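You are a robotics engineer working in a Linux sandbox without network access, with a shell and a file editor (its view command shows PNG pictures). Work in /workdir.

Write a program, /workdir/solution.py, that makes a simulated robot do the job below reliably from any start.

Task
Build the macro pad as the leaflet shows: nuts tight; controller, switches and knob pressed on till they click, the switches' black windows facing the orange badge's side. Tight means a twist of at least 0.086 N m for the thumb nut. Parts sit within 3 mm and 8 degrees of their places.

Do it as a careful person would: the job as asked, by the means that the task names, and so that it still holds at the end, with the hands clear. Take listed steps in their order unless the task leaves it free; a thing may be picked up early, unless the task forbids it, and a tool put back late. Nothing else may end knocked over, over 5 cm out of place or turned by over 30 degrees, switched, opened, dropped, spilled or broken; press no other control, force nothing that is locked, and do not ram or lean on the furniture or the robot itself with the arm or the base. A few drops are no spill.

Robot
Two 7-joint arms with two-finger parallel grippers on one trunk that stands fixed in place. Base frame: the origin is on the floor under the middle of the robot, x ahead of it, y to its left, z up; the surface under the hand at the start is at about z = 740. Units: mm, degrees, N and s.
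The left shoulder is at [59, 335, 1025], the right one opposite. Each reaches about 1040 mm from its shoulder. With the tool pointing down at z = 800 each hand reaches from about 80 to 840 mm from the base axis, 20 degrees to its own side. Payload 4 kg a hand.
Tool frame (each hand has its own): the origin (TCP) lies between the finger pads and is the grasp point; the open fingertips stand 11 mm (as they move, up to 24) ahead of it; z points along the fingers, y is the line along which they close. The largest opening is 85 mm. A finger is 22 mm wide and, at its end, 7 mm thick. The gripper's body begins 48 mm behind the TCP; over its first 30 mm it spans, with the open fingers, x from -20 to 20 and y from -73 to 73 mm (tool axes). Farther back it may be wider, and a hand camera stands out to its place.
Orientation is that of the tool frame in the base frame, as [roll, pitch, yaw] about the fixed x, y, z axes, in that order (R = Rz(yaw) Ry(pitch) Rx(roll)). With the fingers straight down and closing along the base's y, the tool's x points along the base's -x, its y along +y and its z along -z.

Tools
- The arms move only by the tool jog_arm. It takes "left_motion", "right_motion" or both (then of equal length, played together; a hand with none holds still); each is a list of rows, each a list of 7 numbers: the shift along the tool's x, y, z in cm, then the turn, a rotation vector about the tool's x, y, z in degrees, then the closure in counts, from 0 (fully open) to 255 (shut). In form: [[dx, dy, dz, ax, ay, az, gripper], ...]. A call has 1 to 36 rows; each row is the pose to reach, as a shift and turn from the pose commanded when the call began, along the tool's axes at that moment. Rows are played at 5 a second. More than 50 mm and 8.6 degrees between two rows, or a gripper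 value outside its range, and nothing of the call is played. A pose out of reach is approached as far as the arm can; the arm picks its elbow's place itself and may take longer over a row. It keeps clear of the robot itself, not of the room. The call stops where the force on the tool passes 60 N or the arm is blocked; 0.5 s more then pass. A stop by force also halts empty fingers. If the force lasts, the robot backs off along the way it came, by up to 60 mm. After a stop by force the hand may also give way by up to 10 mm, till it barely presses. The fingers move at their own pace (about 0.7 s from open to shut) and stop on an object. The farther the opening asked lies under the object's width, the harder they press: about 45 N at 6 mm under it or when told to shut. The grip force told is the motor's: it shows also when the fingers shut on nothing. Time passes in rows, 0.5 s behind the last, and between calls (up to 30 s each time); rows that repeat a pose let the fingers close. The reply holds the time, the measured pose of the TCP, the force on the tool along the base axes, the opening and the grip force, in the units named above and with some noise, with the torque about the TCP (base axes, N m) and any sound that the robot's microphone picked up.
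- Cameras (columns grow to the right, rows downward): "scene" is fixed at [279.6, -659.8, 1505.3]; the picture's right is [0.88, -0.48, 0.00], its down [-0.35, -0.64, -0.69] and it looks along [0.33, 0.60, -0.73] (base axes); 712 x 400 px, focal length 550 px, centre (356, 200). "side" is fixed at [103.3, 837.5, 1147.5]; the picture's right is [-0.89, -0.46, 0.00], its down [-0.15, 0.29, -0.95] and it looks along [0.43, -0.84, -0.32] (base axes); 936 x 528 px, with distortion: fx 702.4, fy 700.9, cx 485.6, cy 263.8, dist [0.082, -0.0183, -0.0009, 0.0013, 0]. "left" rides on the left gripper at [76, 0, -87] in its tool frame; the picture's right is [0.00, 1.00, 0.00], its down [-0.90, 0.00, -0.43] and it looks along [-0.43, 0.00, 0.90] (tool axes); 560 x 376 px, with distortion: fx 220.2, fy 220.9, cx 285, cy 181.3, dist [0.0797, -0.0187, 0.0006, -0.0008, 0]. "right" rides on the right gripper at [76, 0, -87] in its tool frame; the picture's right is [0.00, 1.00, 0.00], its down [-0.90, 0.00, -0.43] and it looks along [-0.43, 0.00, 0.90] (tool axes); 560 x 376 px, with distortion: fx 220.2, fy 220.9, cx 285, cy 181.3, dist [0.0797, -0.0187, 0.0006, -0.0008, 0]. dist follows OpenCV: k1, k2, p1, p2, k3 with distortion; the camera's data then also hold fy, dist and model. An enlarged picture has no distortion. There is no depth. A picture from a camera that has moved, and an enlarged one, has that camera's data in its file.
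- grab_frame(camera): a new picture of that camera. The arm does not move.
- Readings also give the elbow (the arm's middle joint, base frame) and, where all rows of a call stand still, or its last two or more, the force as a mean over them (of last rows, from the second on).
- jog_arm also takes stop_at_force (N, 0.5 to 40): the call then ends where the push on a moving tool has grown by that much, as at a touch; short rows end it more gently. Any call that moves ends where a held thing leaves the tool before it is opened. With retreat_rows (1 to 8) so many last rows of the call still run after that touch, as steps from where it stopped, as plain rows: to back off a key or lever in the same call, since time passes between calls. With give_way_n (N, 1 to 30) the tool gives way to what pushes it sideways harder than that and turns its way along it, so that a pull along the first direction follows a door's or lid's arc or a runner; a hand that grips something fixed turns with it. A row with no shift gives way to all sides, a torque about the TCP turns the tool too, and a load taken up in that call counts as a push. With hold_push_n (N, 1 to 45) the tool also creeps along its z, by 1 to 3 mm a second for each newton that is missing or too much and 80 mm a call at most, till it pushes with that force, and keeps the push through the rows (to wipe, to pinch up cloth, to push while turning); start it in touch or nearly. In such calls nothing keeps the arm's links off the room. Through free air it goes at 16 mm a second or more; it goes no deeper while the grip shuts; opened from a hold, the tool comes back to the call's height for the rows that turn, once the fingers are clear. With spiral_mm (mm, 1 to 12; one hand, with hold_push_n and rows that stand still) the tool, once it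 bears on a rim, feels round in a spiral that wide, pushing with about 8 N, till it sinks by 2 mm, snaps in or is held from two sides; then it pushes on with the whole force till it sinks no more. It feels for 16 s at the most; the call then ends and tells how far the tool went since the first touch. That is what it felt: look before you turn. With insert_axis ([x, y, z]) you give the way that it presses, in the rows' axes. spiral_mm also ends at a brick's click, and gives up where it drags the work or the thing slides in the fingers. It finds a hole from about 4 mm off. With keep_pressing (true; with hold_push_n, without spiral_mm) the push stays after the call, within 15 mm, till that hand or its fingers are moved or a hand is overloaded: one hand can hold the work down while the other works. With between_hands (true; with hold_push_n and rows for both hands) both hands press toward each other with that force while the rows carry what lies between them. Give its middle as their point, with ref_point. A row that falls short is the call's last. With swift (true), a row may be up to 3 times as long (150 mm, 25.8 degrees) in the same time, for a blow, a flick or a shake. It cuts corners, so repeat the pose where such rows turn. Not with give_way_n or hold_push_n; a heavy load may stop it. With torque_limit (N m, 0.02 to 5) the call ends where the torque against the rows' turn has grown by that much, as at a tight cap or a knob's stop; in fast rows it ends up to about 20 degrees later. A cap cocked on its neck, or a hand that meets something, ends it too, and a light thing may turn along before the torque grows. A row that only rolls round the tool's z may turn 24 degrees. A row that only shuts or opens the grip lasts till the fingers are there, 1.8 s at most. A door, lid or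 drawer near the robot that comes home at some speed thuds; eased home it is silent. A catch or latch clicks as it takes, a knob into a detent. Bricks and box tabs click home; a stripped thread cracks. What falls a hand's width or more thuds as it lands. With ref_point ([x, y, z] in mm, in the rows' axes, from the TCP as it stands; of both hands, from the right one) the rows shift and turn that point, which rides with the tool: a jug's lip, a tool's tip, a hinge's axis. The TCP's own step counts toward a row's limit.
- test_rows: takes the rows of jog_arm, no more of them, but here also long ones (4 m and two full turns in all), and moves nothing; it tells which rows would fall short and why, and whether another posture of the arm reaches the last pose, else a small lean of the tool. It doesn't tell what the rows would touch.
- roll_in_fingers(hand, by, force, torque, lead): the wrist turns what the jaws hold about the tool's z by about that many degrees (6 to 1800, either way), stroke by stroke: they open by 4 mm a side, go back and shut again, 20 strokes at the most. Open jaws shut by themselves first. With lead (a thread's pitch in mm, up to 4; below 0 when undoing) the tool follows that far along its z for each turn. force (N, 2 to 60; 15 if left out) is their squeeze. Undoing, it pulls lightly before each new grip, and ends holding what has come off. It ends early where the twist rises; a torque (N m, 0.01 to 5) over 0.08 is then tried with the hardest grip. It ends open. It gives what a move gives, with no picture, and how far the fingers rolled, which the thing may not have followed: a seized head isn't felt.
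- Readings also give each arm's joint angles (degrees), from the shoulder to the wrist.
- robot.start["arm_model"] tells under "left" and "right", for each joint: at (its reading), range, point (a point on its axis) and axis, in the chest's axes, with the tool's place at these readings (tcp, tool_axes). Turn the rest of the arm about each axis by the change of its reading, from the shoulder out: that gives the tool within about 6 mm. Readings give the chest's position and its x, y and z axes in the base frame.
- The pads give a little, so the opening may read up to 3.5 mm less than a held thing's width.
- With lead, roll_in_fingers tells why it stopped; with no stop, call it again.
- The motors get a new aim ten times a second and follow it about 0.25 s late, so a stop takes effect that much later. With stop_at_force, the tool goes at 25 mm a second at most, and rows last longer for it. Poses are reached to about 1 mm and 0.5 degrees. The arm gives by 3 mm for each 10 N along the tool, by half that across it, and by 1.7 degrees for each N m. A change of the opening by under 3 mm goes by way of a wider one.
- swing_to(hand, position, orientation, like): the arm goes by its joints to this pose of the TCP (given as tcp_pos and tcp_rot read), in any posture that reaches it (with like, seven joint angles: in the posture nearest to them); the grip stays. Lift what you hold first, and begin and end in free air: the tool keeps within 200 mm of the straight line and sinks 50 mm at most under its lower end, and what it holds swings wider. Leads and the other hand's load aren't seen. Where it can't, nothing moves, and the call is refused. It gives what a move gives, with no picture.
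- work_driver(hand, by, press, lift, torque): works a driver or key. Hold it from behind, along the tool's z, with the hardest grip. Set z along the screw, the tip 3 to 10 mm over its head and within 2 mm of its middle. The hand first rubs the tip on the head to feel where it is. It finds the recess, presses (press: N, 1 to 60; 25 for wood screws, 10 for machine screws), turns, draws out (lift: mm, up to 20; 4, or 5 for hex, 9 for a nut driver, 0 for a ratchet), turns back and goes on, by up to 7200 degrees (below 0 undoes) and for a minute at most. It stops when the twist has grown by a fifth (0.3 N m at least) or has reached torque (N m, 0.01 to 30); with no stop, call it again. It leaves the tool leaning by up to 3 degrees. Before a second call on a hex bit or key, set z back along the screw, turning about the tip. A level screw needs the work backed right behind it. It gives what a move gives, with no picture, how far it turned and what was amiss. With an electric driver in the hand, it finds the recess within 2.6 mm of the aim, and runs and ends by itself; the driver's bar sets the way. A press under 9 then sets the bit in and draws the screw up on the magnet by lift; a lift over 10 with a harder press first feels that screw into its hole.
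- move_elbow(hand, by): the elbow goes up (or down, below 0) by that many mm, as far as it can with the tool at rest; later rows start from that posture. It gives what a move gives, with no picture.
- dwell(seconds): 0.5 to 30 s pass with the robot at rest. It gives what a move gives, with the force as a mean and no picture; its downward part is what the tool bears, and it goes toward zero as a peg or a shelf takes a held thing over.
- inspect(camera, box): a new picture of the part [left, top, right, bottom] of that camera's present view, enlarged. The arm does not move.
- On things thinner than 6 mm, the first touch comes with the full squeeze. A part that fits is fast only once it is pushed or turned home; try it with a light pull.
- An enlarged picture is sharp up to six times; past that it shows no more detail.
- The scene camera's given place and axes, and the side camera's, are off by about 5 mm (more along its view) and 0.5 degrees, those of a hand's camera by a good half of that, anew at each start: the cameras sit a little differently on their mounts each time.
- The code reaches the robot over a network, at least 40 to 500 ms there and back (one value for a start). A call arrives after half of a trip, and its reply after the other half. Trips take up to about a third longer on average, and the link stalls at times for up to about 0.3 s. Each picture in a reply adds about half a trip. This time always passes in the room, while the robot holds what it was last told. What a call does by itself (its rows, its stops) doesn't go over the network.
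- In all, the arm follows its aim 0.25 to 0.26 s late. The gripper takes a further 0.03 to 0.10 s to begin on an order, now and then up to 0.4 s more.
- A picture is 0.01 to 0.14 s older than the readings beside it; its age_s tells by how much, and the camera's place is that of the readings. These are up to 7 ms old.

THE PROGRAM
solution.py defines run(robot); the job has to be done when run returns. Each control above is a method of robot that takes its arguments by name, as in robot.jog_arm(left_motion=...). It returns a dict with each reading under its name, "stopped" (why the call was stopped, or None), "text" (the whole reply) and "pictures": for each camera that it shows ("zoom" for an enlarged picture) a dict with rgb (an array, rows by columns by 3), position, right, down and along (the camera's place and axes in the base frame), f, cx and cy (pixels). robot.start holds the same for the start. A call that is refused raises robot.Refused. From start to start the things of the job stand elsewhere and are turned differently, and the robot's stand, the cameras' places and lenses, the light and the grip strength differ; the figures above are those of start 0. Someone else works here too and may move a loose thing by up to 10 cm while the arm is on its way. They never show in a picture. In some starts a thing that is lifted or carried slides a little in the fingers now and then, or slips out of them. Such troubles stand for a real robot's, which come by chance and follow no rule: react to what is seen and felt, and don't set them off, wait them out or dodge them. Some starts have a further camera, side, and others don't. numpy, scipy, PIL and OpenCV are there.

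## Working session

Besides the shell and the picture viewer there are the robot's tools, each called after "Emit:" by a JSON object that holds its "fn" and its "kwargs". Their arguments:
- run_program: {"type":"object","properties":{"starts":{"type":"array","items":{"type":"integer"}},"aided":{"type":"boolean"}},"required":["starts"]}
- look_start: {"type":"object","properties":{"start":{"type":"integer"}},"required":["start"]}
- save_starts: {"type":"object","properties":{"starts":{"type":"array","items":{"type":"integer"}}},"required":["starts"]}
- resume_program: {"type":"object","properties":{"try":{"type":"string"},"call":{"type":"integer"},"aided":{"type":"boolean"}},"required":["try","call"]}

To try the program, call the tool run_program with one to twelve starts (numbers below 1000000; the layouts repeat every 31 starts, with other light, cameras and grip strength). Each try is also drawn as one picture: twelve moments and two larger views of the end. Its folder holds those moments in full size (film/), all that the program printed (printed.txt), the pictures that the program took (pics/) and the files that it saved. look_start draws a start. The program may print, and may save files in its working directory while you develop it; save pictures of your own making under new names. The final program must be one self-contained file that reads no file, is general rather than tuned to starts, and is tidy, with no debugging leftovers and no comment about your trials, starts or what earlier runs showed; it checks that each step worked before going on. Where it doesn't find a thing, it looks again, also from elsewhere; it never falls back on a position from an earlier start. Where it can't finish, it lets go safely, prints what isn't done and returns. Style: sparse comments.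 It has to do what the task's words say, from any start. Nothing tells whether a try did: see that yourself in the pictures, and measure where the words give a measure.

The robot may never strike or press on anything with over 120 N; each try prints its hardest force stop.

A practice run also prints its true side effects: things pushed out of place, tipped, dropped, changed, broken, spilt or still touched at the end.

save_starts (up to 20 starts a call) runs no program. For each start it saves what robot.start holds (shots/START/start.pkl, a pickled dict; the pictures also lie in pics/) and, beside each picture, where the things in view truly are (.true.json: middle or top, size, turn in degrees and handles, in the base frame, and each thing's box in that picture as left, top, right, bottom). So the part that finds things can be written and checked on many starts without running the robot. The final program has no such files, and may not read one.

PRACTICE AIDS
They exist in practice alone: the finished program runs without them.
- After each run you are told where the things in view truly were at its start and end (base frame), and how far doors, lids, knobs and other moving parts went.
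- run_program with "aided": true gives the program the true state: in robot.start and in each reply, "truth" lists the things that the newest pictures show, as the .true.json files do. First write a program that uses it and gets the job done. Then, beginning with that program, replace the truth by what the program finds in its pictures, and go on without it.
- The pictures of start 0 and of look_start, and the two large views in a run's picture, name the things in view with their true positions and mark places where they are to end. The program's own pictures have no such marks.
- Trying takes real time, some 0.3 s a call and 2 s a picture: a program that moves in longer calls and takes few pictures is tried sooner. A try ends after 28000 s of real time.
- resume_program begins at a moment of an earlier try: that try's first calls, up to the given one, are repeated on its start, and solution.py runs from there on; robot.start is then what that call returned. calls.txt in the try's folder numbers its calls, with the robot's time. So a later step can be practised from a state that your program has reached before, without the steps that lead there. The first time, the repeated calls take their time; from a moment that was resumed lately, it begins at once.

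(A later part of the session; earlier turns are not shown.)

View /workdir/runs/028_start9/film.png

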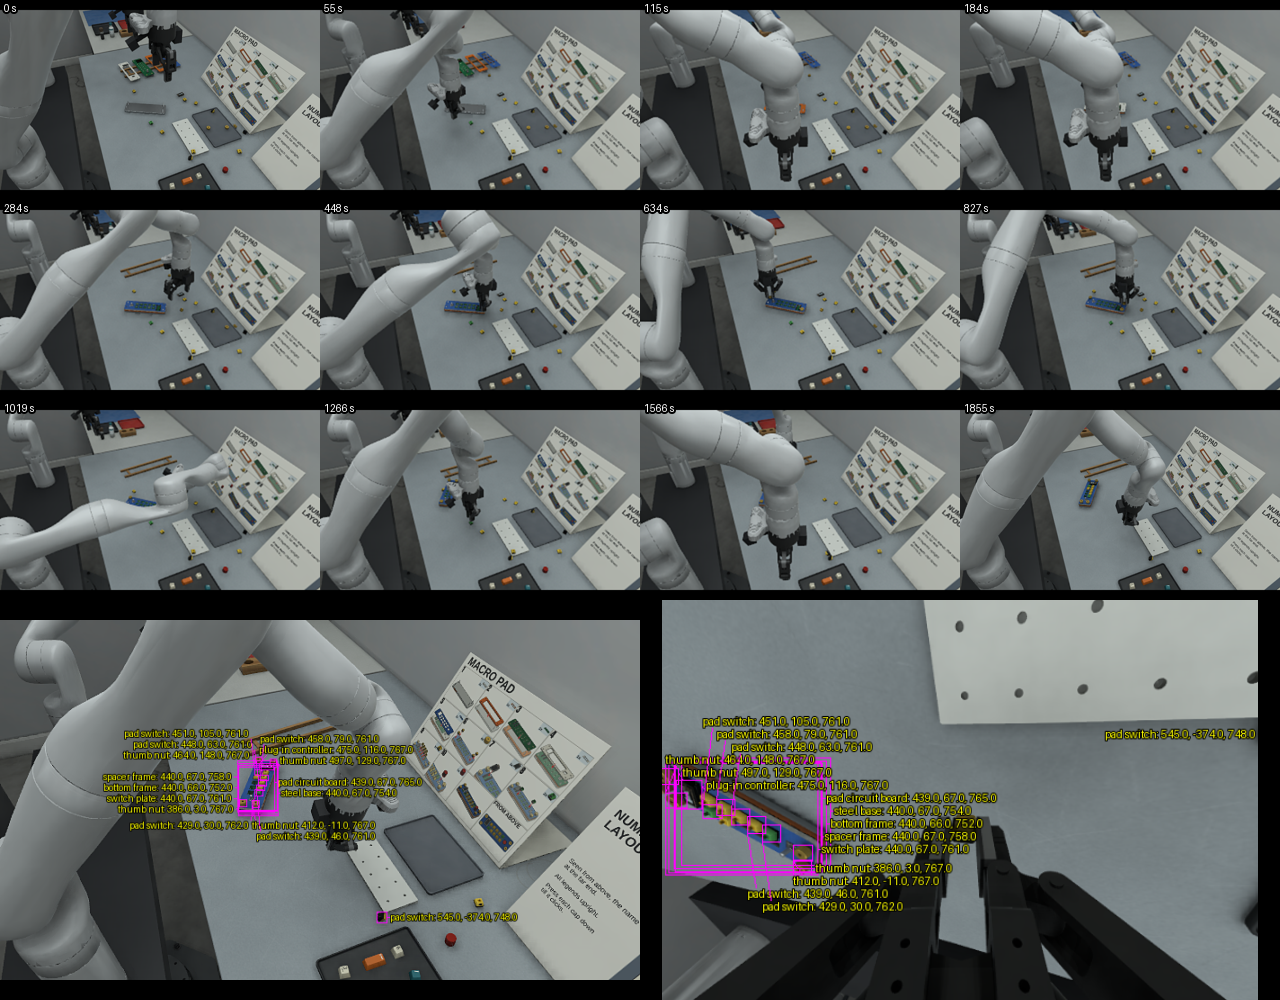

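```bash
cd /workdir && wc -l src/*.py dev/dbg.py && cat src/g_job.py
```

```text
   442 src/a_core.py
   430 src/b_fit.py
    76 src/c_parts.py
   267 src/d_chart.py
   106 src/e_grips.py
   212 src/f_hands.py
   613 src/g_job.py
   147 dev/dbg.py
  2293 total


# ---------------------------------------------------------------- the stack of plates

class Stacker(Hands):
    def __init__(self, robot):
        super().__init__(robot)
        self.stack, self.mounted = [], []
        self.loose, self.berths = {}, []

    def blockers(self, plate):
        """The mounted parts, for the top plate at this pose."""
        return [(plate.raised(-PLATES[-1].seat) @ slot.pose, slot.shape.solids) for slot in self.mounted]

    def due(self):
        """The plate that goes on next."""
        return next((sheet for sheet in [BASE] + PLATES if sheet not in self.stack), None)

    def locate(self, sheet):
        """Where the chart shows a plate that is not yet on the stack."""
        if sheet not in self.loose:
            others = [self.locate(plate) for plate in PLATES] if sheet is BASE else [] if sheet is self.due() else [self.pad]
            self.loose[sheet] = self.chart.find_sheet(sheet, [pose for pose in others if pose])
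        return self.loose[sheet]

    def view_along(self, arm, sheet, pose, places=(-52, 52), zoom=2.6):
        points = pose([(x, 0, sheet.thick) for x in places])
        return [self.peek(arm, point, zoom) for point in points[::1 if norm(points[0] - arm.aim.p) < norm(points[-1] - arm.aim.p) else -1]]

    def measure(self, arm, sheet, guess):
        """The pose of a plate from a rough guess, and the pictures that showed it."""
        if guess is None:
            raise Setback(f"the {sheet.name} is not in sight")
        views = self.view_along(arm, sheet, guess)
        level = guess.level().at_height(self.table)
        lying = [guess] + [level.raised(z) for z in (0, 7, 13, 24)]
        leaning = [level.raised(12) @ Pose((0, 0, 0), turn(tilt)) for tilt in ((0, 9, 0), (0, -9, 0), (18, 0, 0), (-18, 0, 0))]
        rounds = [(lying, 0), (leaning, 0), (lying, 10), (lying, -10), (lying[:3], 20), (lying[:3], -20), (lying[:3], 38), (lying[:3], -38)]
        doubt = (9, 9, 5, 6, 6, 9)
        if sheet is BASE:
            rounds, doubt = [([level], shift) for shift in (0, 10, -10)], (9, 9, 0.3, 0.2, 0.2, 9)
        found = []
        for starts, shift in rounds:
            fits = [refine(sheet, start, views, (6, 4, 2.5, 1.5, 0.8, 0.5), (start, doubt)) for q in starts for start in [q @ Pose(EX * shift)]]
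            pose = max(fits, key=lambda fit: fit[1])[0]
            found += [refine(sheet, start, views, (1.5, 0.8, 0.5), (start, doubt), self.blockers(start)) for start in (pose, flipped(pose))]
            pose, score = max(found, key=lambda fit: fit[1])
            if score > 0.82:
                break
        note(sheet.name, pose, "scores", [round(fit[1], 2) for fit in found], "from guess", pose.p - guess.p)
        if score < 0.6:
            raise Setback(f"the {sheet.name} is not where it was seen")
        return pose, views

    def take_sheet(self, arm, sheet, pose, views, onward=lambda grip: math.inf):
        clutter = Clutter(views, pose(sheet.corners), self.table, 115)
        for other, at in self.loose.items():
            if at and other is not sheet:
                clutter.add_plate(at, other.thick)
        floor = self.table
        if self.pad:
            top = self.stack[-1].seat + self.stack[-1].thick
            clutter.add_plate(self.pad, top)
            floor += top * bool(np.abs(self.pad.inv()(pose(box(60, 0, (0,))))[:, 1]).max() < 6 and pose.p[2] > floor + top - 2)
        grip = self.choose(arm, [(0, sheet_grips(sheet, pose, floor))], clutter, onward)
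        self.take(arm, sheet, pose, grip)
        self.loose.pop(sheet, None)
        if pose.tilt < 2.5 and abs(pose.p[2] - self.table - RACK) < 2 and all(norm(pose.p - berth.p) > 30 for berth in self.berths):
            self.berths.append(pose.level().at_height(self.table + RACK))
        return grip

    def put_sheet_aside(self, arm):
        """Lays the held plate where one lay on the rack, or else on bare table."""
        sheet, now = arm.load, arm.pose @ arm.held
        near = vec(470, 0, 0) if sheet is BASE else self.pad.p + EY * 120 * arm.side
        arms = self.arms if sheet is BASE else {arm, self.handiest(self.pad.p)}
        places = []
        for by in range(-90, 91, 15):
            R = rz(now.yaw + by)
            spot, cost = self.bare_spot(near, 52 if sheet is BASE else 46, arms, span=R[:, 0] * 72)
            places.append((cost + abs(by), Pose(spot, R)))
        others = [self.locate(plate) for plate in PLATES if plate not in self.stack and plate is not sheet]
        for berth in self.berths if sheet is not BASE else ():
            if all(beyond(other, berth(box(80, 20, (0,)))).min() > 10 for other in others if other):
                places += [(abs(wrap(at.yaw - now.yaw)) / 3 + norm(at.p - arm.shoulder) / 2 - 600, at) for at in (berth, flipped(berth))]
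        options = []
        for cost, at in places:
            awkward = sum(not arm.reaches(at @ Pose(EZ * 20, tool_down(way))) for way in (0, 180))
            options.append((cost + (0, 60, 900)[awkward], at @ arm.held.inv()))
        tool = self.cheapest(arm, options, arm.opening)
        if tool is None:
            raise Setback(f"there is no room for the {sheet.name}")
        self.set_down(arm, tool, 45)
        self.loose[sheet] = tool @ arm.held
        self.chart.occupy(self.loose[sheet])

    def cover_of(self, arm, sheet, pose):
        """Another plate that lies over this one, with its pose and pictures."""
        points = pose(level_grid((0, 0), sheet.thick / 2, 4, 47, 15).reshape(-1, 3))
        for other in PLATES:
            guess = None if other is sheet or other in self.stack else self.locate(other)
            if guess and beyond(guess, points).min() < 5:
                try:
                    at, views = self.measure(arm, other, guess)
                except Setback:
                    continue
                self.loose[other] = at
                shared = points[beyond(at, points) < 1.5]
                if len(shared) and at.inv()(shared)[:, 2].mean() < other.thick / 2:
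                    return other, at, views
        return None

    def uncover(self, sheet, *also):
        """Measures a loose plate, after moving aside any that lies over it."""
        for _ in PLATES:
            guess = self.locate(sheet)
            arm = self.handiest(guess.p, *also) if guess else None
            pose, views = self.measure(arm, sheet, guess)
            self.loose[sheet] = pose
            cover = self.cover_of(arm, sheet, pose)
            if not cover:
                return arm, pose, views
            self.take_sheet(arm, *cover)
            self.put_sheet_aside(arm)
        raise Setback(f"the {sheet.name} stays covered")

    def place_base(self):
        """Finds the base, and brings it nearer if either hand could not work on it."""
        for _ in range(3):
            arm = self.handiest(self.locate(BASE).p) if self.locate(BASE) else None
            pose, views = self.measure(arm, BASE, self.locate(BASE))
            ends = pose([(-70, 0, 0), (70, 0, 0)])
            if all(norm((end - hand.shoulder)[:2]) < 706 for end in ends for hand in self.arms) and ends[:, 0].min() > 315:
                self.follow_pad(views, pose)
                self.stack.append(BASE)
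                del self.loose[BASE]
                return
            self.take_sheet(arm, BASE, pose, views)
            self.put_sheet_aside(arm)
        raise Setback("the base is still out of reach")

    def follow_pad(self, views, pose):
        """Takes the pad's pose from that of its top plate and from the studs' tips."""
        pad = pose.level().at_height(self.table)
        if not self.mounted:
            pad = refine(Flat(STUD_TIPS), pad, views, (0.9, 0.6), (pad, (0.4, 0.4, 0.05, 0.02, 0.02, 0.3)))[0].level()
        self.pad = pad.at_height(self.table)

    def find_pad(self):
        """Measures the pad anew, and returns pictures of all of it."""
        top = self.stack[-1]
        for again in (False, True):
            arm, guess = self.handiest(self.pad.p), self.pad.raised(top.seat)
            views = self.view_along(arm, top, guess, (-68, 0, 68), 2.3)
            pose, score = refine(top, guess, views, (3, 2, 1.2, 0.7, 0.5), (guess, (3, 3, 0.2, 0.1, 0.1, 2)), self.blockers(guess))
            note("pad", guess.inv() @ pose, score)
            if score > 0.55 or again:
                self.follow_pad(views, pose)
                return views
            cover = self.due() and self.locate(self.due())
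            if cover and norm((cover.p - self.pad.p)[:2]) < 70:
                return views
            found = self.chart.find_sheet(top) or guess
            self.pad = self.measure(self.handiest(found.p), top, found)[0].level().at_height(self.table)

    def beside_pad(self, arm, tool):
        options = [self.over(tool).moved(self.pad.R[:, 1] * y) for y in (-78, 78)]
        return self.cheapest(arm, [(self.effort(arm, q) - min(self.chart.room[self.chart.cell(q.p)], 40) / 20, q) for q in options], arm.opening)

    def check_held_plate(self, arm):
        """Corrects the held plate's pose by a picture, and makes sure that the pad is still beside it."""
        sheet, guess, camera = arm.load, arm.pose @ arm.held, View(arm.lens, arm)
        end = min((1, -1), key=lambda end: norm(guess(EX * 92 * end) - camera.pos) + 1000 * (camera.margin(camera.project(guess(EX * 92 * end))) < 8))
        view = arm.look(guess(EX * 62 * end), 1.4)
        fits = []
        for x, pitch in ((0, 0), (0, 6), (0, -6), (5, 0), (-5, 0), (0, 14), (0, -14)):
            start = guess @ Pose((x, 0, 0), turn([0, pitch, 0]))
            fits.append(refine(sheet, start, [view], (3, 2, 1.2, 0.7, 0.5), (start, (4, 1, 2, 1, 4, 1.5))))
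            if fits[-1][1] > 0.9:
                break
        pose, score = max(fits, key=lambda fit: fit[1])
        top, below = self.stack[-1], self.pad.raised(self.stack[-1].seat)
        seen, clear = refine(top, below, [view], (3, 1.5, 0.8), (below, (3, 3, 0.2, 0.1, 0.1, 2)), [(pose, sheet.solids)])
        note("held", guess.inv() @ pose, score, len(fits), "pad", below.inv() @ seen, clear, "view", view.n)
        if score < 0.6:
            return False
        arm.held = arm.pose.inv() @ pose
        if clear < 0.4 or norm(seen.p - below.p) > 3:
            raise Setback("the pad is not where it was")
        return True

    def lower_plate(self, arm, sheet):
        """Brings the held plate onto the studs and tells whether it went on."""
        for _ in range(3):
            seat = self.pad.raised(sheet.seat)
            stage = self.beside_pad(arm, seat @ arm.held.inv())
            if stage is None:
                return False
            self.travel(arm, stage, rest=2)
            if not self.check_held_plate(arm):
                return False
            tool = seat @ arm.held.inv()
            if not self.allows(arm, tool, arm.opening):
                return False
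            hover = tool.raised(STUD_TOP + 3 - sheet.seat)
            self.travel(arm, hover.raised(8))
            arm.move(hover, step=4)
            self.align(arm, hover)
            met = arm.feel(tool.raised(2.5), 4, 2.5)
            note("lowered", met, seat.inv() @ arm.pose @ arm.held)
            if (arm.pose @ arm.held).p[2] - self.table < STUD_TOP - 3:
                self.let_go(arm)
                return True
            arm.move(hover.raised(6), step=5)
        raise Setback(f"the {sheet.name} did not go onto the studs")

    @staticmethod
    def align(arm, goal):
        """Nudges the tool until the holes at both ends of its plate are over the studs."""
        for _ in range(5):
            off, spin = (goal.p - arm.pose.p) * vec(1, 1, 0), rotvec(goal.R @ arm.pose.R.T)
            if norm(off) + abs(spin[2]) * 1.43 <= 0.55:
                return
            arm.play([Pose(arm.aim.p + 0.7 * off, turn(0.7 * spin) @ arm.aim.R)] * 2)

    def press_at(self, arm, point, force):
        """Presses down with shut fingers; returns how far above the point they stopped."""
        tool = self.cheapest(arm, [(self.effort(arm, q), q) for way in (90, -90)
                                   for q in [Pose(point + EZ * tip_ahead(0), tool_down(self.pad.yaw + way))]], 0)
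        if tool is None:
            raise Setback("the place to press is out of reach")
        self.travel(arm, tool.raised(22), grip=0)
        arm.move(tool.raised(8), step=5)
        arm.feel(tool.raised(-10), force, 2.5)
        height = arm.pose.p[2] - tool.p[2]
        arm.move(Pose(arm.aim.p, tool.R).at_height(tool.p[2] + 20))
        return height

    def seat_plate(self, arm, sheet):
        """Tells whether the plate lies flat on the stack, if need be after a light press on its high end."""
        seat = self.pad.raised(sheet.seat)
        for _ in range(3):
            views = self.view_along(arm, sheet, seat)
            starts = [seat @ Pose((0, 0, z), turn([0, pitch, 0])) for z, pitch in ((0, 0), (4, 0), (4, 3), (4, -3))]
            pose, score = max((refine(sheet, start, views, (2, 1.2, 0.7, 0.5), (start, (2, 2, 3, 3, 3, 2))) for start in starts), key=lambda fit: fit[1])
            ends = np.array([(-80, 0, sheet.thick), (80, 0, sheet.thick)])
            off = pose(ends) - seat(ends)
            note("laid", seat.inv() @ pose, score, "ends", off[:, 2])
            if score < 0.6 or np.abs(off[:, :2]).max() > 2.5 or off[:, 2].min() < -2.5:
                break
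            if off[:, 2].max() < 1.6:
                self.stack.append(sheet)
                self.loose.pop(sheet, None)
                self.follow_pad(views, pose)
                return True
            self.press_at(arm, pose(ends)[off[:, 2].argmax()], 6)
        return False

    def lay_plate(self, sheet):
        for _ in range(4):
            arm, pose, views = self.uncover(sheet, self.pad.p)
            if norm((pose.p - self.pad.p)[:2]) < 3 and abs(wrap(pose.yaw - self.pad.yaw)) < 3 and self.seat_plate(arm, sheet):
                return

            def onward(grip):
                tool = self.pad.raised(sheet.seat) @ pose.inv() @ grip.tool
                return self.effort(arm, tool, grip.tool) if self.allows(arm, tool, grip.width) and self.beside_pad(arm, tool) else math.inf

            if not (self.take_sheet(arm, sheet, pose, views, onward).final and self.lower_plate(arm, sheet)):
                self.put_sheet_aside(arm)
            elif self.seat_plate(arm, sheet):
                return
            else:
                break
        raise Setback(f"the {sheet.name} does not lie flat on the stack")


# ---------------------------------------------------------------- the small parts

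class Builder(Stacker):
    def __init__(self, robot):
        super().__init__(robot)
        self.doubted, self.wanted = [], None

    def examine(self, arm, sighting, wanted, visits):
< truncated lines 296-336 >
...             return arm, pose, above
            else:
                sighting.odds = {shape: 1.0}

    def mounting_turn(self, arm, slot, held):
        """The tool's orientation in which the held part goes into its slot."""
        target = self.pad @ slot.pose
        if slot.shape is NUT:
            return tool_down(bearing(target.p - arm.shoulder) + arm.side * 150)
        if slot.shape is KNOB:
            ways = [Pose(target.p + EZ * 30, tool_down(target.yaw + way)) for way in (0, 180)]
            return min(ways, key=lambda tool: abs(arm.twist(tool) - 140)).R
        return target.R @ held.R.T.round()

    def stage(self, arm, R, point):
        """A pose from which the camera sees the point from above and the held part against bare table."""
        options = []
        for x, y in product((76, 56, 36, 10, -15), (0, 20, -20, 38, -38, 56, -56)):
            pose = self.over(Pose(point - R @ vec(x, y, 0), R))
            behind = pose((-40, 0, 88))
            crowd = max(18 - beyond(self.pad, behind), 0) + max(16 - self.chart.room[self.chart.cell(behind)], 0) / 10
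            options.append((math.hypot(76 - x, y) / 25 + crowd + norm(pose.p - arm.aim.p) / 80, pose))
        return self.cheapest(arm, options, 20)

    def check_held(self, arm):
        """Corrects the held part's pose by a picture, and tells whether it still sits as it was taken."""
        shape, guess = arm.load, arm.pose @ arm.held
        view = arm.look(guess(shape.middle), 4.5)
        pose, score = refine(shape, guess, [view], (2.5, 1.5, 1.0, 0.6, 0.4), (guess, (1.5, 1.5, 0.3, 3, 3, 0.1 if shape.round else 2)))
        held = arm.pose.inv() @ pose
        shift, tilt = held(shape.hold.tips) - arm.held(shape.hold.tips), angle(held.R[:, 2], -EZ)
        note("held", shift, "tilt", tilt, "score", score, "agree", agreement(shape, pose, view), "view", view.n)
        arm.held = held
        return arm.holds() and norm(shift) < 1.6 and tilt < 7 and score > 0.3

    def find_slot(self, arm, slot):
        view = arm.look((self.pad @ slot.pose).p, 2.8)
        top = self.pad.raised(PLATES[-1].seat)
        pose, score = refine(PLATES[-1], top, [view], (2.5, 1.5, 0.8, 0.5), (top, (2, 2, 0.1, 0.1, 0.1, 1)), self.blockers(top))
        note("slot", slot.name, top.inv() @ pose, score, "view", view.n)
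        if score < 0.3:
            raise Setback("the pad is not where it was")
        self.pad = pad = pose.level().at_height(self.table)
        if slot.marks:
            pad, score = refine(slot.marks, pad, [view], (0.8, 0.5), (pad, (0.4, 0.4, 0.05, 0.02, 0.02, 0.02)))
            note("marks", self.pad.inv()(pad.p), score)
        return pad @ slot.pose

    def mount(self, arm, slot):
        """Makes the held part fast in its slot. Returns False if it has to be gripped anew first."""
        hold = slot.shape.hold
        for _ in range(3):
            stage = self.stage(arm, self.mounting_turn(arm, slot, arm.held), (self.pad @ slot.pose).p)
            if stage is None:
                return False
            self.travel(arm, stage, rest=2)
            if not self.check_held(arm):
                return False
            target = self.find_slot(arm, slot)
            R = self.mounting_turn(arm, slot, arm.held)
            tool = Pose(target.p - R @ arm.held.p, R)
            self.travel(arm, tool.raised(hold.hover + 7))
            for _ in range(2):
                arm.move(tool.raised(hold.hover), step=3.5)
                arm.settle(tool)
                if (self.screw_on if slot.shape is NUT else self.press_on)(arm, slot, tool):
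                    return True
                arm.move(arm.aim.raised(3), step=3)
        raise Setback(f"the {slot.name} did not go into its place")

    def press_on(self, arm, slot, tool):
        hold, clicks = slot.shape.hold, self.link.clicks
        for force in (8, 16, 28):
            arm.feel(tool.raised(-8), force, 2)
            note("pressed", force, tool.inv()(arm.pose.p) * vec(1, 1, -1), arm.force)
            height = arm.pose.p[2] - tool.p[2]
            if self.link.clicks > clicks or height > hold.rim:
                break
        if self.link.clicks == clicks and height > 2.5:
            return False
        facing = [done for done in self.mounted if abs(done.pose.p[0] - slot.pose.p[0]) < 1 and done.shape is not NUT]
        for other in facing:
            arm.play([arm.aim.moved(0.9 * unit(self.pad.R @ (slot.pose.p - other.pose.p)))])
        self.let_go(arm, 3.2)
        for loose in [slot] + facing:
            if self.link.clicks <= clicks and not self.press_home(arm, loose) and loose is slot:
                raise Setback(f"the {slot.name} did not click home")
        return True

    def press_home(self, arm, slot):
        """Presses on a part in its slot with the fingertips and tells whether it is home."""
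        hold, clicks = slot.shape.hold, self.link.clicks
        height = self.press_at(arm, (self.pad @ slot.pose)((0, hold.tips[1] / 2, hold.top)), 25)
        note("pressed with the fingertips", float(height), self.link.clicks - clicks)
        return self.link.clicks > clicks or abs(height) < 1

    def screw_on(self, arm, slot, tool):
        for force in (3, 8):
            met = arm.feel(tool.raised(0.5), force, 1.5)
            note("nut at", force, met, tool.inv()(arm.pose.p) * vec(1, 1, -1))
            if met and arm.pose.p[2] - tool.p[2] < NUT.hold.rim:
                self.tighten(arm, slot)
                return True
        return False

    def tighten(self, arm, slot):
        """Spins the nut down in quick strokes, tightens it slowly with the hardest grip, and feels where its top is."""
        arm.load, middle, tight, stalls = None, arm.aim, False, 0
        arm.set_grip(0)
        firm, apart = max(NUT.hold.width - 260 / max(arm.read("grip_force"), 10), 0), NUT.hold.width + 5.5
        rolls = [*range(0, 145, 24), 144, *range(144, -145, -24), -144, *range(-144, 1, 24)]
        for _ in range(14):
            stroke = [Pose(middle.p - EZ * PITCH * 0.8 * (k > 20), middle.R @ rz(roll)) for k, roll in enumerate(rolls)]
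            reply = arm.play(stroke, [firm] * 8 + [apart] * 14 + [firm] * 7, torque_limit=0.06)
            note("stroke", arm.pose.p, arm.force, arm.opening, arm.read("grip_force"), round(rotvec(middle.R.T @ arm.pose.R)[2]), reply["stopped"])
            middle = middle.at_height(max(arm.aim.p[2], self.table + DECK + NUT.hold.tips[2] + tip_ahead(0) - 0.5))
            stalls = stalls + 1 if reply["twisted"] else 0
            if reply["stopped"] or reply["short"]:
                arm.set_grip(apart)
                arm.move(middle)
                arm.set_grip(0)
                reply = arm.play([middle @ Pose((0, 0, 0), rz(roll)) for roll in range(2, 61, 2)], torque_limit=NUT_TWIST)
                note("tightened", arm.read("grip_force"), arm.pose.p, arm.force, arm.opening, round(rotvec(middle.R.T @ arm.pose.R)[2]), reply["stopped"])
                tight = reply["twisted"] or stalls > 3
                if tight:
                    arm.play([arm.aim @ Pose((0, 0, 0), rz(roll)) for roll in (2, 4, 6, 8, 8, 8)])
                    note("twist", arm.read("ft_torque")[2], extra(self.link.last))
                    break
                arm.set_grip(apart)
                arm.move(middle)
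            elif arm.opening < NUT.hold.width - 2:
                break
        arm.set_grip(apart)
        arm.move(arm.aim.raised(25))
        height = self.press_at(arm, (self.pad @ slot.pose)((0, 0, NUT.hold.top)), 3)
        note("nut top", float(height))
        if not tight or abs(height) > 1.2:
            raise Setback(f"the {slot.name} did not come tight")

    def finish_in_place(self, arm, slot, pose):
        """Tells whether a part that already sits in its slot could be made fast there."""
        shape, off = slot.shape, (self.pad @ slot.pose).inv() @ pose
        if norm(off.p[:2]) > 2 or off.tilt > 10 or off.p[2] > shape.hold.hover + 1.5 or (abs(off.yaw) > 8 and not shape.round):
            return False
        if shape is not NUT:
            return self.press_home(arm, slot)
        tool = Pose(pose(NUT.hold.tips) + EZ * tip_ahead(0), self.mounting_turn(arm, slot, None))
        self.travel(arm, tool.raised(20), NUT.hold.width + 6)
        if arm.feel(tool, 3.5):
            return False
        self.tighten(arm, slot)
        return True

    def put_part_aside(self, arm, arms):
        """Sets the held part down on bare table, as upright as the wrist can."""
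        shape, held = arm.load, arm.held
        avoid = [(s.point, 48) for s in self.chart.sightings] + [(self.pad((x, 0, 0)), 100) for x in (-60, 0, 60)]
        spot = self.bare_spot((arm.aim.p + self.pad.p) / 2, 45, arms, avoid)[0]
        options = []
        for yaw, (lean, cost) in product(range(0, 360, 15), zip(LEANS, release_costs(shape, held))):
            R = tool_down(yaw, lean)
            tool = Pose(spot - R @ held(shape.middle), R)
            tool = tool.raised(self.table - (tool @ held)(shape.corners)[:, 2].min())
            awkward = sum(not arm.reaches(grip.tool) for grip in final_grips(shape, (tool @ held).level(), 0)) if not shape.round else 0
            options.append((self.effort(arm, tool) + 3 * awkward + cost, tool))
        tool = self.cheapest(arm, options, arm.opening + SPARE_OPENING)
        if tool is None:
            raise Setback(f"there is no room for the {shape.name}")
        self.set_down(arm, tool, 16)
        self.chart.sightings.append(Sighting(spot + EZ * 10, {shape: 2.0}, 0, 35))

    def fit_part(self, slot):
        self.wanted = shape = slot.shape
        for _ in range(7):
            arm, pose, above = self.find_part(slot)
            if self.finish_in_place(arm, slot, pose):
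                self.mounted.append(slot)
                return
            clutter = Clutter([above], pose(shape.corners), self.table, 45)
            clutter.add_plate(self.pad, DECK)
            floor = max(pose(shape.corners)[:, 2].min(), self.table + DECK * bool(beyond(self.pad, pose(shape.middle)) < 0))
            place = (self.pad @ slot.pose).p

            def onward(grip):
                held = grip.tool.inv() @ pose
                R = self.mounting_turn(arm, slot, held)
                tool = Pose(place - R @ held.p, R)
                return self.effort(arm, tool, grip.tool) if arm.reaches(tool, 3) and arm.reaches(self.over(tool)) and self.stage(arm, R, place) else math.inf

            kinds = (0, final_grips), (25, moving_grips), (90, rough_grips)
            grip = self.choose(arm, [(least, kind(shape, pose, floor)) for least, kind in kinds], clutter, onward)
            self.take(arm, shape, pose, grip)
            if grip.final and self.mount(arm, slot):
                self.mounted.append(slot)
                return
            self.put_part_aside(arm, {arm, self.handiest(place)})
        raise Setback(f"the {slot.name} did not go into its place")

    def take_stock(self):
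        """Surveys the table and the pad afresh."""
        self.survey()
        self.loose = {}
        if self.pad is None:
            return
        views = self.find_pad()
        self.chart.sightings = [s for s in self.chart.sightings if beyond(self.pad, s.point) > 7 and abs(s.point[1]) < 490]
        if self.wanted:
            strays = sorted((stray for view in views for stray in spot_strays(view, self.pad, self.mounted)), key=lambda stray: -stray[0])
            close = [Sighting(point, {self.wanted: area / 60}, 0, 0) for area, point in strays if beyond(self.pad, point) < 4]
            close += [seen for view in views for seen in spot_things(view, self.table) if 4 < beyond(self.pad, seen.point) < 20]
            close = [seen for k, seen in enumerate(close) if all(norm((seen.point - other.point)[:2]) > 11 for other in close[:k])]
            for seen in close:
                note("stray", self.pad.inv()(seen.point), {shape.name: round(odds, 2) for shape, odds in seen.odds.items()})
                self.chart.forget(seen.point)
            self.chart.sightings += close

    def check_work(self):
        """Looks the pad over and presses on any part that looks wrong, or on all if clicks are missing."""
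        views = self.find_pad()
        wrong = [self.pad.inv()(point) for view in views for _, point in spot_strays(view, self.pad, self.mounted)]
        note("check", wrong, "clicks", self.link.clicks)
        snapped = [slot for slot in SLOTS if slot.shape is not NUT]
        for slot in snapped:
            if slot not in self.mounted:
                self.fit_part(slot)
            elif self.link.clicks < len(snapped) or any(norm((point - slot.pose.p)[:2]) < 8 for point in wrong):
                if not self.press_home(self.handiest(self.pad.p), slot):
                    self.mounted.remove(slot)
                    self.wanted = slot.shape
                    raise Setback(f"the {slot.name} is not home")

    def free_hands(self):
        for arm in self.arms:
            arm.resync()
            if arm.load and arm.holds():
                if arm.load in SHAPES:
                    self.put_part_aside(arm, [arm])
                else:
                    self.put_sheet_aside(arm)
            arm.load = None

    def steps(self):
        yield "survey of the table", self.survey
        for arm in self.arms:
            yield f"calibration of the {arm.name} camera", partial(self.calibrate, arm)
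        yield BASE.name, self.place_base
        for sheet in PLATES:
            yield sheet.name, partial(self.lay_plate, sheet)
        yield "survey of the small parts", self.take_stock
        for slot in SLOTS:
            yield slot.name, partial(self.fit_part, slot)
        yield "final check", self.check_work

    def persist(self, name, step):
        for attempt in range(8):
            try:
                if attempt:
                    self.free_hands()
                    self.take_stock()
                step()
                return True
            except Exception as trouble:
                print(f"{name}: {trouble}")
                note("TROUBLE", trouble_text(trouble))
        return False

    def build(self, first=0):
        """Does the steps in their order and returns the names of those that are not done."""
        steps = list(self.steps())
        for k, (name, step) in list(enumerate(steps))[first:]:
            note("STEP", k, name, checkpoint(self, k))
            if not self.persist(name, step):
                return [name for name, _ in steps[k:]]
        return []

    def finish(self):
        for action in (self.free_hands, *(partial(self.park, arm) for arm in self.arms)):
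            try:
                action()
            except Setback as trouble:
                print(f"While clearing the hands: {trouble}")


def run(robot):
    builder = Builder(robot)
    left = builder.build()
    builder.finish()
    print("Not done: " + ", ".join(left) if left else "The macro pad is built.")
```

```bash
cd /workdir && cat src/f_hands.py
```

```text
# ---------------------------------------------------------------- moving about the table

class Hands:
    """Both arms over the table: only one is out at a time."""

    def __init__(self, robot):
        self.link = Link(robot)
        self.arms = [Arm(self.link, "left"), Arm(self.link, "right")]
        self.table = 740.0
        self.out = set(self.arms)
        self.chart = self.pad = None
        self.missed = []

    def park(self, arm):
        self.go(arm, Pose(arm.shoulder + vec(300, 110 * arm.side, 0), tool_down(20 * arm.side)).at_height(self.table + 190))
        self.out.discard(arm)

    def clear_of_cards(self, arm, pose, opening, margin=8):
        points = [finger_points(opening)[:30], body_points(opening)] + ([arm.held(arm.load.corners)] if arm.load else [])
        points = pose(np.vstack(points))
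        return self.chart is None or bool((self.chart.card_height(points, margin) < np.maximum(points[:, 2] - self.table, 0)).all())

    def allows(self, arm, pose, opening=85.0, margin=8):
        if not (arm.reaches(pose) and arm.reaches(self.over(pose))):
            return False
        body = pose(body_points(opening))
        least = 18 if self.pad is None else np.where(beyond(self.pad, body) < 20, 38, 18)
        return bool((body[:, 2] > self.table + least).all()) and self.clear_of_cards(arm, pose, opening, margin)

    def over(self, pose):
        return pose.at_height(max(pose.p[2], self.table + 88))

    def effort(self, arm, pose, start=None):
        """About how many seconds the way there takes."""
        start = start or arm.aim
        return max(norm(pose.p - start.p) / 45, abs(arm.twist(pose) - arm.twist(start)) / 8) / 5

    def go(self, arm, goal, grip=None, rest=0):
        """Goes up, across and down; round the cards where they are in the way."""
        way = [goal]
        if norm((goal.p - arm.aim.p)[:2]) > 8 or norm(rotvec(goal.R @ arm.aim.R.T)) > 10:
            begin, end = self.over(arm.aim), self.over(goal)
            way = [begin, end, goal]
            if not all(self.clear_of_cards(arm, q, arm.grip) for q in arm.path(begin, end)[:-1]):
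                way[1:1] = [q.moved(EX * min(0, 620 - q.p[0])) for q in (begin, end)]
            way = [q for q, before in zip(way, [arm.aim] + way) if norm(q.p - before.p) > 1.5 or norm(q.R - before.R) > 0.02]
        arm.move(*way[:-1], goal, grip=grip, rest=rest)

    def travel(self, arm, goal, grip=None, rest=0):
        for other in self.out - {arm}:
            self.park(other)
        self.out = {arm}
        self.go(arm, goal, grip, rest)

    def cheapest(self, arm, options, opening=85.0):
        """The allowed pose with the least cost among (cost, pose) pairs, or None."""
        return next((pose for _, pose in sorted(options, key=lambda option: option[0]) if self.allows(arm, pose, opening)), None)

    def peek(self, arm, point, zoom, unlike=None, turned=0):
        """A close picture of the point: from above, or else from another angle than a given picture."""
        if arm.tangled():
            self.park(arm)
            arm.untangle()
        options = []
        for by, lean, x in product(range(0, 360, 20), (0, 10, 20, 32), (76, 50, 25, 0, -25)):
            R = tool_down(split_tool(arm.aim.R)[0] + by, lean)
            pose = Pose(point - R @ vec(x, 0, 78 + lean), R)
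            sight = point - pose(CAM_AT)
            miss = angle(sight, -EZ)
            if unlike:
                miss = abs(angle(sight, point - unlike.pos) - 32) + max(miss - 42, 0)
            options.append((miss / 6 + abs(wrap(by - turned)) / 40 + lean / 20, pose))
        pose = self.cheapest(arm, options)
        if pose is None:
            raise Setback(f"the {arm.name} camera cannot get a view of {point.round()}")
        self.travel(arm, pose, 85, rest=2)
        return arm.look(point, zoom)

    def handiest(self, *points):
        """The arm that gets to these points most easily."""
        def strain(arm):
            far = max(norm((point - arm.shoulder)[:2]) for point in points)
            return max(far, 640) - 25 * (self.out == {arm}) - 0.05 * arm.side * points[0][1]
        return min(self.arms, key=strain)

    def survey(self):
        """Both hands sweep the table with their cameras."""
        for arm in self.arms:
            if arm.aim.p[2] < self.table + 150 or arm.side * arm.aim.p[1] < 100:
                self.park(arm)
            arm.untangle()
        self.out = set(self.arms)
        rows, views = ((400, 0), (590, 0), (715, 18)), []
        for (x, lean), ys in [(row, (340, -110)) for row in rows] + [(row, (110, -340)) for row in rows[::-1]]:
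            goals = [Pose((x, y, self.table + 210), tool_down(0, lean)) for y in ys]
            paths = [arm.path(arm.aim, goal) for arm, goal in zip(self.arms, goals)]
            n = max(map(len, paths)) + 2
            reply = self.link.do("jog_arm", **{f"{arm.name}_motion": arm.rows((path + path[-1:] * n)[:n], [85] * n)
                                               for arm, path in zip(self.arms, paths)})
            for arm, goal in zip(self.arms, goals):
                arm.aim, arm.grip = goal, 85.0
                if reply["stopped"] or "short by" in reply["text"]:
                    arm.resync()
                views.append(arm.look(None, 1.77))
        for arm in self.arms if self.chart is None else ():
            own = [view for view in views if view.hand == arm.name]
            arm.white = white_gains(own)
            for view in own:
                view.balance(arm.white)
        self.chart = Chart(self.table, views)

    def bare_spot(self, near, room, arms, avoid=(), span=np.zeros(3)):
        """The spot nearest to a point with that much bare table round it (and round a line of that half span), and its cost."""
        grid = self.chart.grid[::3, ::3]
        lack = 0
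        for points in (grid + span * t for t in ((-1, -0.5, 0, 0.5, 1) if span.any() else (0,))):
            lack += np.maximum(room - self.chart.room[self.chart.cell(points)], 0) + np.maximum(370 - points[..., 0], 0)
            for arm in arms:
                lack += np.maximum(np.abs(np.linalg.norm((points - arm.shoulder)[..., :2], axis=-1) - 510) - 130, 0)
            for point, distance in avoid:
                lack += np.maximum(distance - np.linalg.norm((points - point)[..., :2], axis=-1), 0)
        cost = np.linalg.norm((grid - near)[..., :2], axis=-1) + 40 * lack
        return vec(*grid[np.unravel_index(cost.argmin(), cost.shape)][:2], self.table), float(cost.min())

    def calibrate(self, arm):
        """Touches the table at a bare spot, then works out how the camera sits from the table's grain."""
        avoid = [(tool.p, 70) for tool in self.missed]
        spot = self.bare_spot(vec(440, 100 * arm.side, 0), 60, [arm], avoid)[0]
        ahead = bearing(spot - arm.shoulder)
        start = Pose(spot + EZ * 50, tool_down(ahead + arm.side * 10))
        self.missed.append(start)
        self.travel(arm, start, grip=0)
        if not arm.feel(start.raised(-45), 3, 4) or abs(arm.pose.p[2] - tip_ahead(0) - self.table) > 3 * len(self.missed):
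            raise Setback("the table is not where it should be")
        self.table = arm.pose.p[2] - tip_ahead(0)
        spot = vec(*spot[:2], self.table)
        arm.move(arm.aim.raised(50))
        views = []
        for yaw, lean, at in [(10, 0, (0, 0, 70)), (10, 0, (85, 35, 70)), (10, 18, (10, 0, 85)),
                              (100, 0, (30, -35, 70)), (190, 0, (0, 0, 70)), (190, 0, (80, 0, 120))]:
            R = tool_down(ahead + arm.side * yaw, lean)
            arm.move(Pose(spot - R @ at, R), grip=85, rest=2)
            views.append(arm.look(spot, 2))
        mount = solve_mount(views, spot, self.table)
        note("table", self.table, "mount", mount)
        if mount is None:
            raise Setback("the table's grain did not show the camera's place")
        arm.mount, self.missed = mount, []
        for view in self.chart.views:
            if view.hand == arm.name:
                view.mount(mount)
        self.chart = Chart(self.table, self.chart.views)

    def choose(self, arm, kinds, clutter, onward):
        """The grip that costs least, counting crowding, earlier misses and the way on from a final grip.

        Each kind of grips comes with the least that any of them can cost."""
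        best, least = None, math.inf
        for lowest, grips in kinds:
            for grip in sorted(grips, key=lambda grip: grip.cost) if lowest < least else ():
                opening = grip.width + SPARE_OPENING
                if grip.cost >= least:
                    break
                misses = sum(norm(tool.p - grip.tool.p) < 7 and abs(tool.R[:, 1] @ grip.tool.R[:, 1]) > 0.95 for tool in self.missed)
                cost = grip.cost + self.effort(arm, grip.tool) + 20 * misses + 80 * clutter.cost(grip.tool(finger_points(opening)))
                if cost < least and self.allows(arm, grip.tool, opening, 0):
                    cost += 100 * (not self.clear_of_cards(arm, grip.tool, opening)) + (onward(grip) if grip.final else 0)
                    if cost < least:
                        best, least = grip, cost
        if best is None:
            raise Setback(f"the {arm.name} hand has no way to take hold")
        note("grip", arm.name, "final" if best.final else "moving", "cost", float(best.cost), float(least), "lean", lean_of(best.tool), "at", best.point, "crowd", clutter.cost(best.tool(finger_points(best.width + SPARE_OPENING))))
        return best

    def take(self, arm, thing, pose, grip):
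        tool, opening = grip.tool, grip.width + SPARE_OPENING
        back = unit(EZ - tool.R[:, 1] * tool.R[2, 1])
        self.missed.append(tool)
        self.travel(arm, tool.moved(back * 27), opening, rest=1)
        met = arm.feel(tool.moved(-4 * back * grip.grounded), 3.5, 4.5)
        if not met and not grip.grounded:
            arm.settle(tool, 0.6 if grip.final and thing in SHAPES else 1.0, 3, tool.R[:, 1])
        short = float((arm.pose.p - tool.p) @ back)
        rough = thing in SHAPES and not grip.final
        blocked = short > (3.5 if rough else 2.5)
        if not blocked:
            arm.set_grip(max(min(grip.width - 10, 4 if rough else 85), 0), 3)
        note("took", met, short, "opening", arm.opening, "force", arm.read("grip_force"), "off", tool.inv()(arm.pose.p))
        if blocked or not arm.holds() or abs(arm.opening - grip.width) > (12 if rough else 1.6 if thing in SHAPES else 3.5):
            arm.set_grip(opening)
            arm.move(arm.aim.moved(back * 27))
            raise Setback(f"the fingers did not get the {thing.name}")
        arm.load, arm.held = thing, arm.pose.inv() @ pose
        if grip.final or thing in SHAPES:
            arm.held = squeezed(arm.held, grip.point, thing in (NUT, KNOB))
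        arm.move(arm.aim.moved(back * 14), step=7)
        if not arm.holds():
            raise Setback(f"the {thing.name} slipped out of the fingers")
        self.missed.pop()

    def let_go(self, arm, by=SPARE_OPENING):
        arm.load = None
        arm.set_grip(min(arm.opening + by, 85), 2)
        arm.move(arm.aim.moved(unit(EZ - arm.aim.R[:, 1] * arm.aim.R[2, 1]) * 16), step=8)

    def set_down(self, arm, tool, above):
        self.travel(arm, tool.raised(above))
        arm.feel(tool.raised(-6), 2.5, 4.5)
        note("set down", float(arm.pose.p[2] - tool.p[2]), "lean", lean_of(tool), "opening", arm.opening)
        self.let_go(arm)
```

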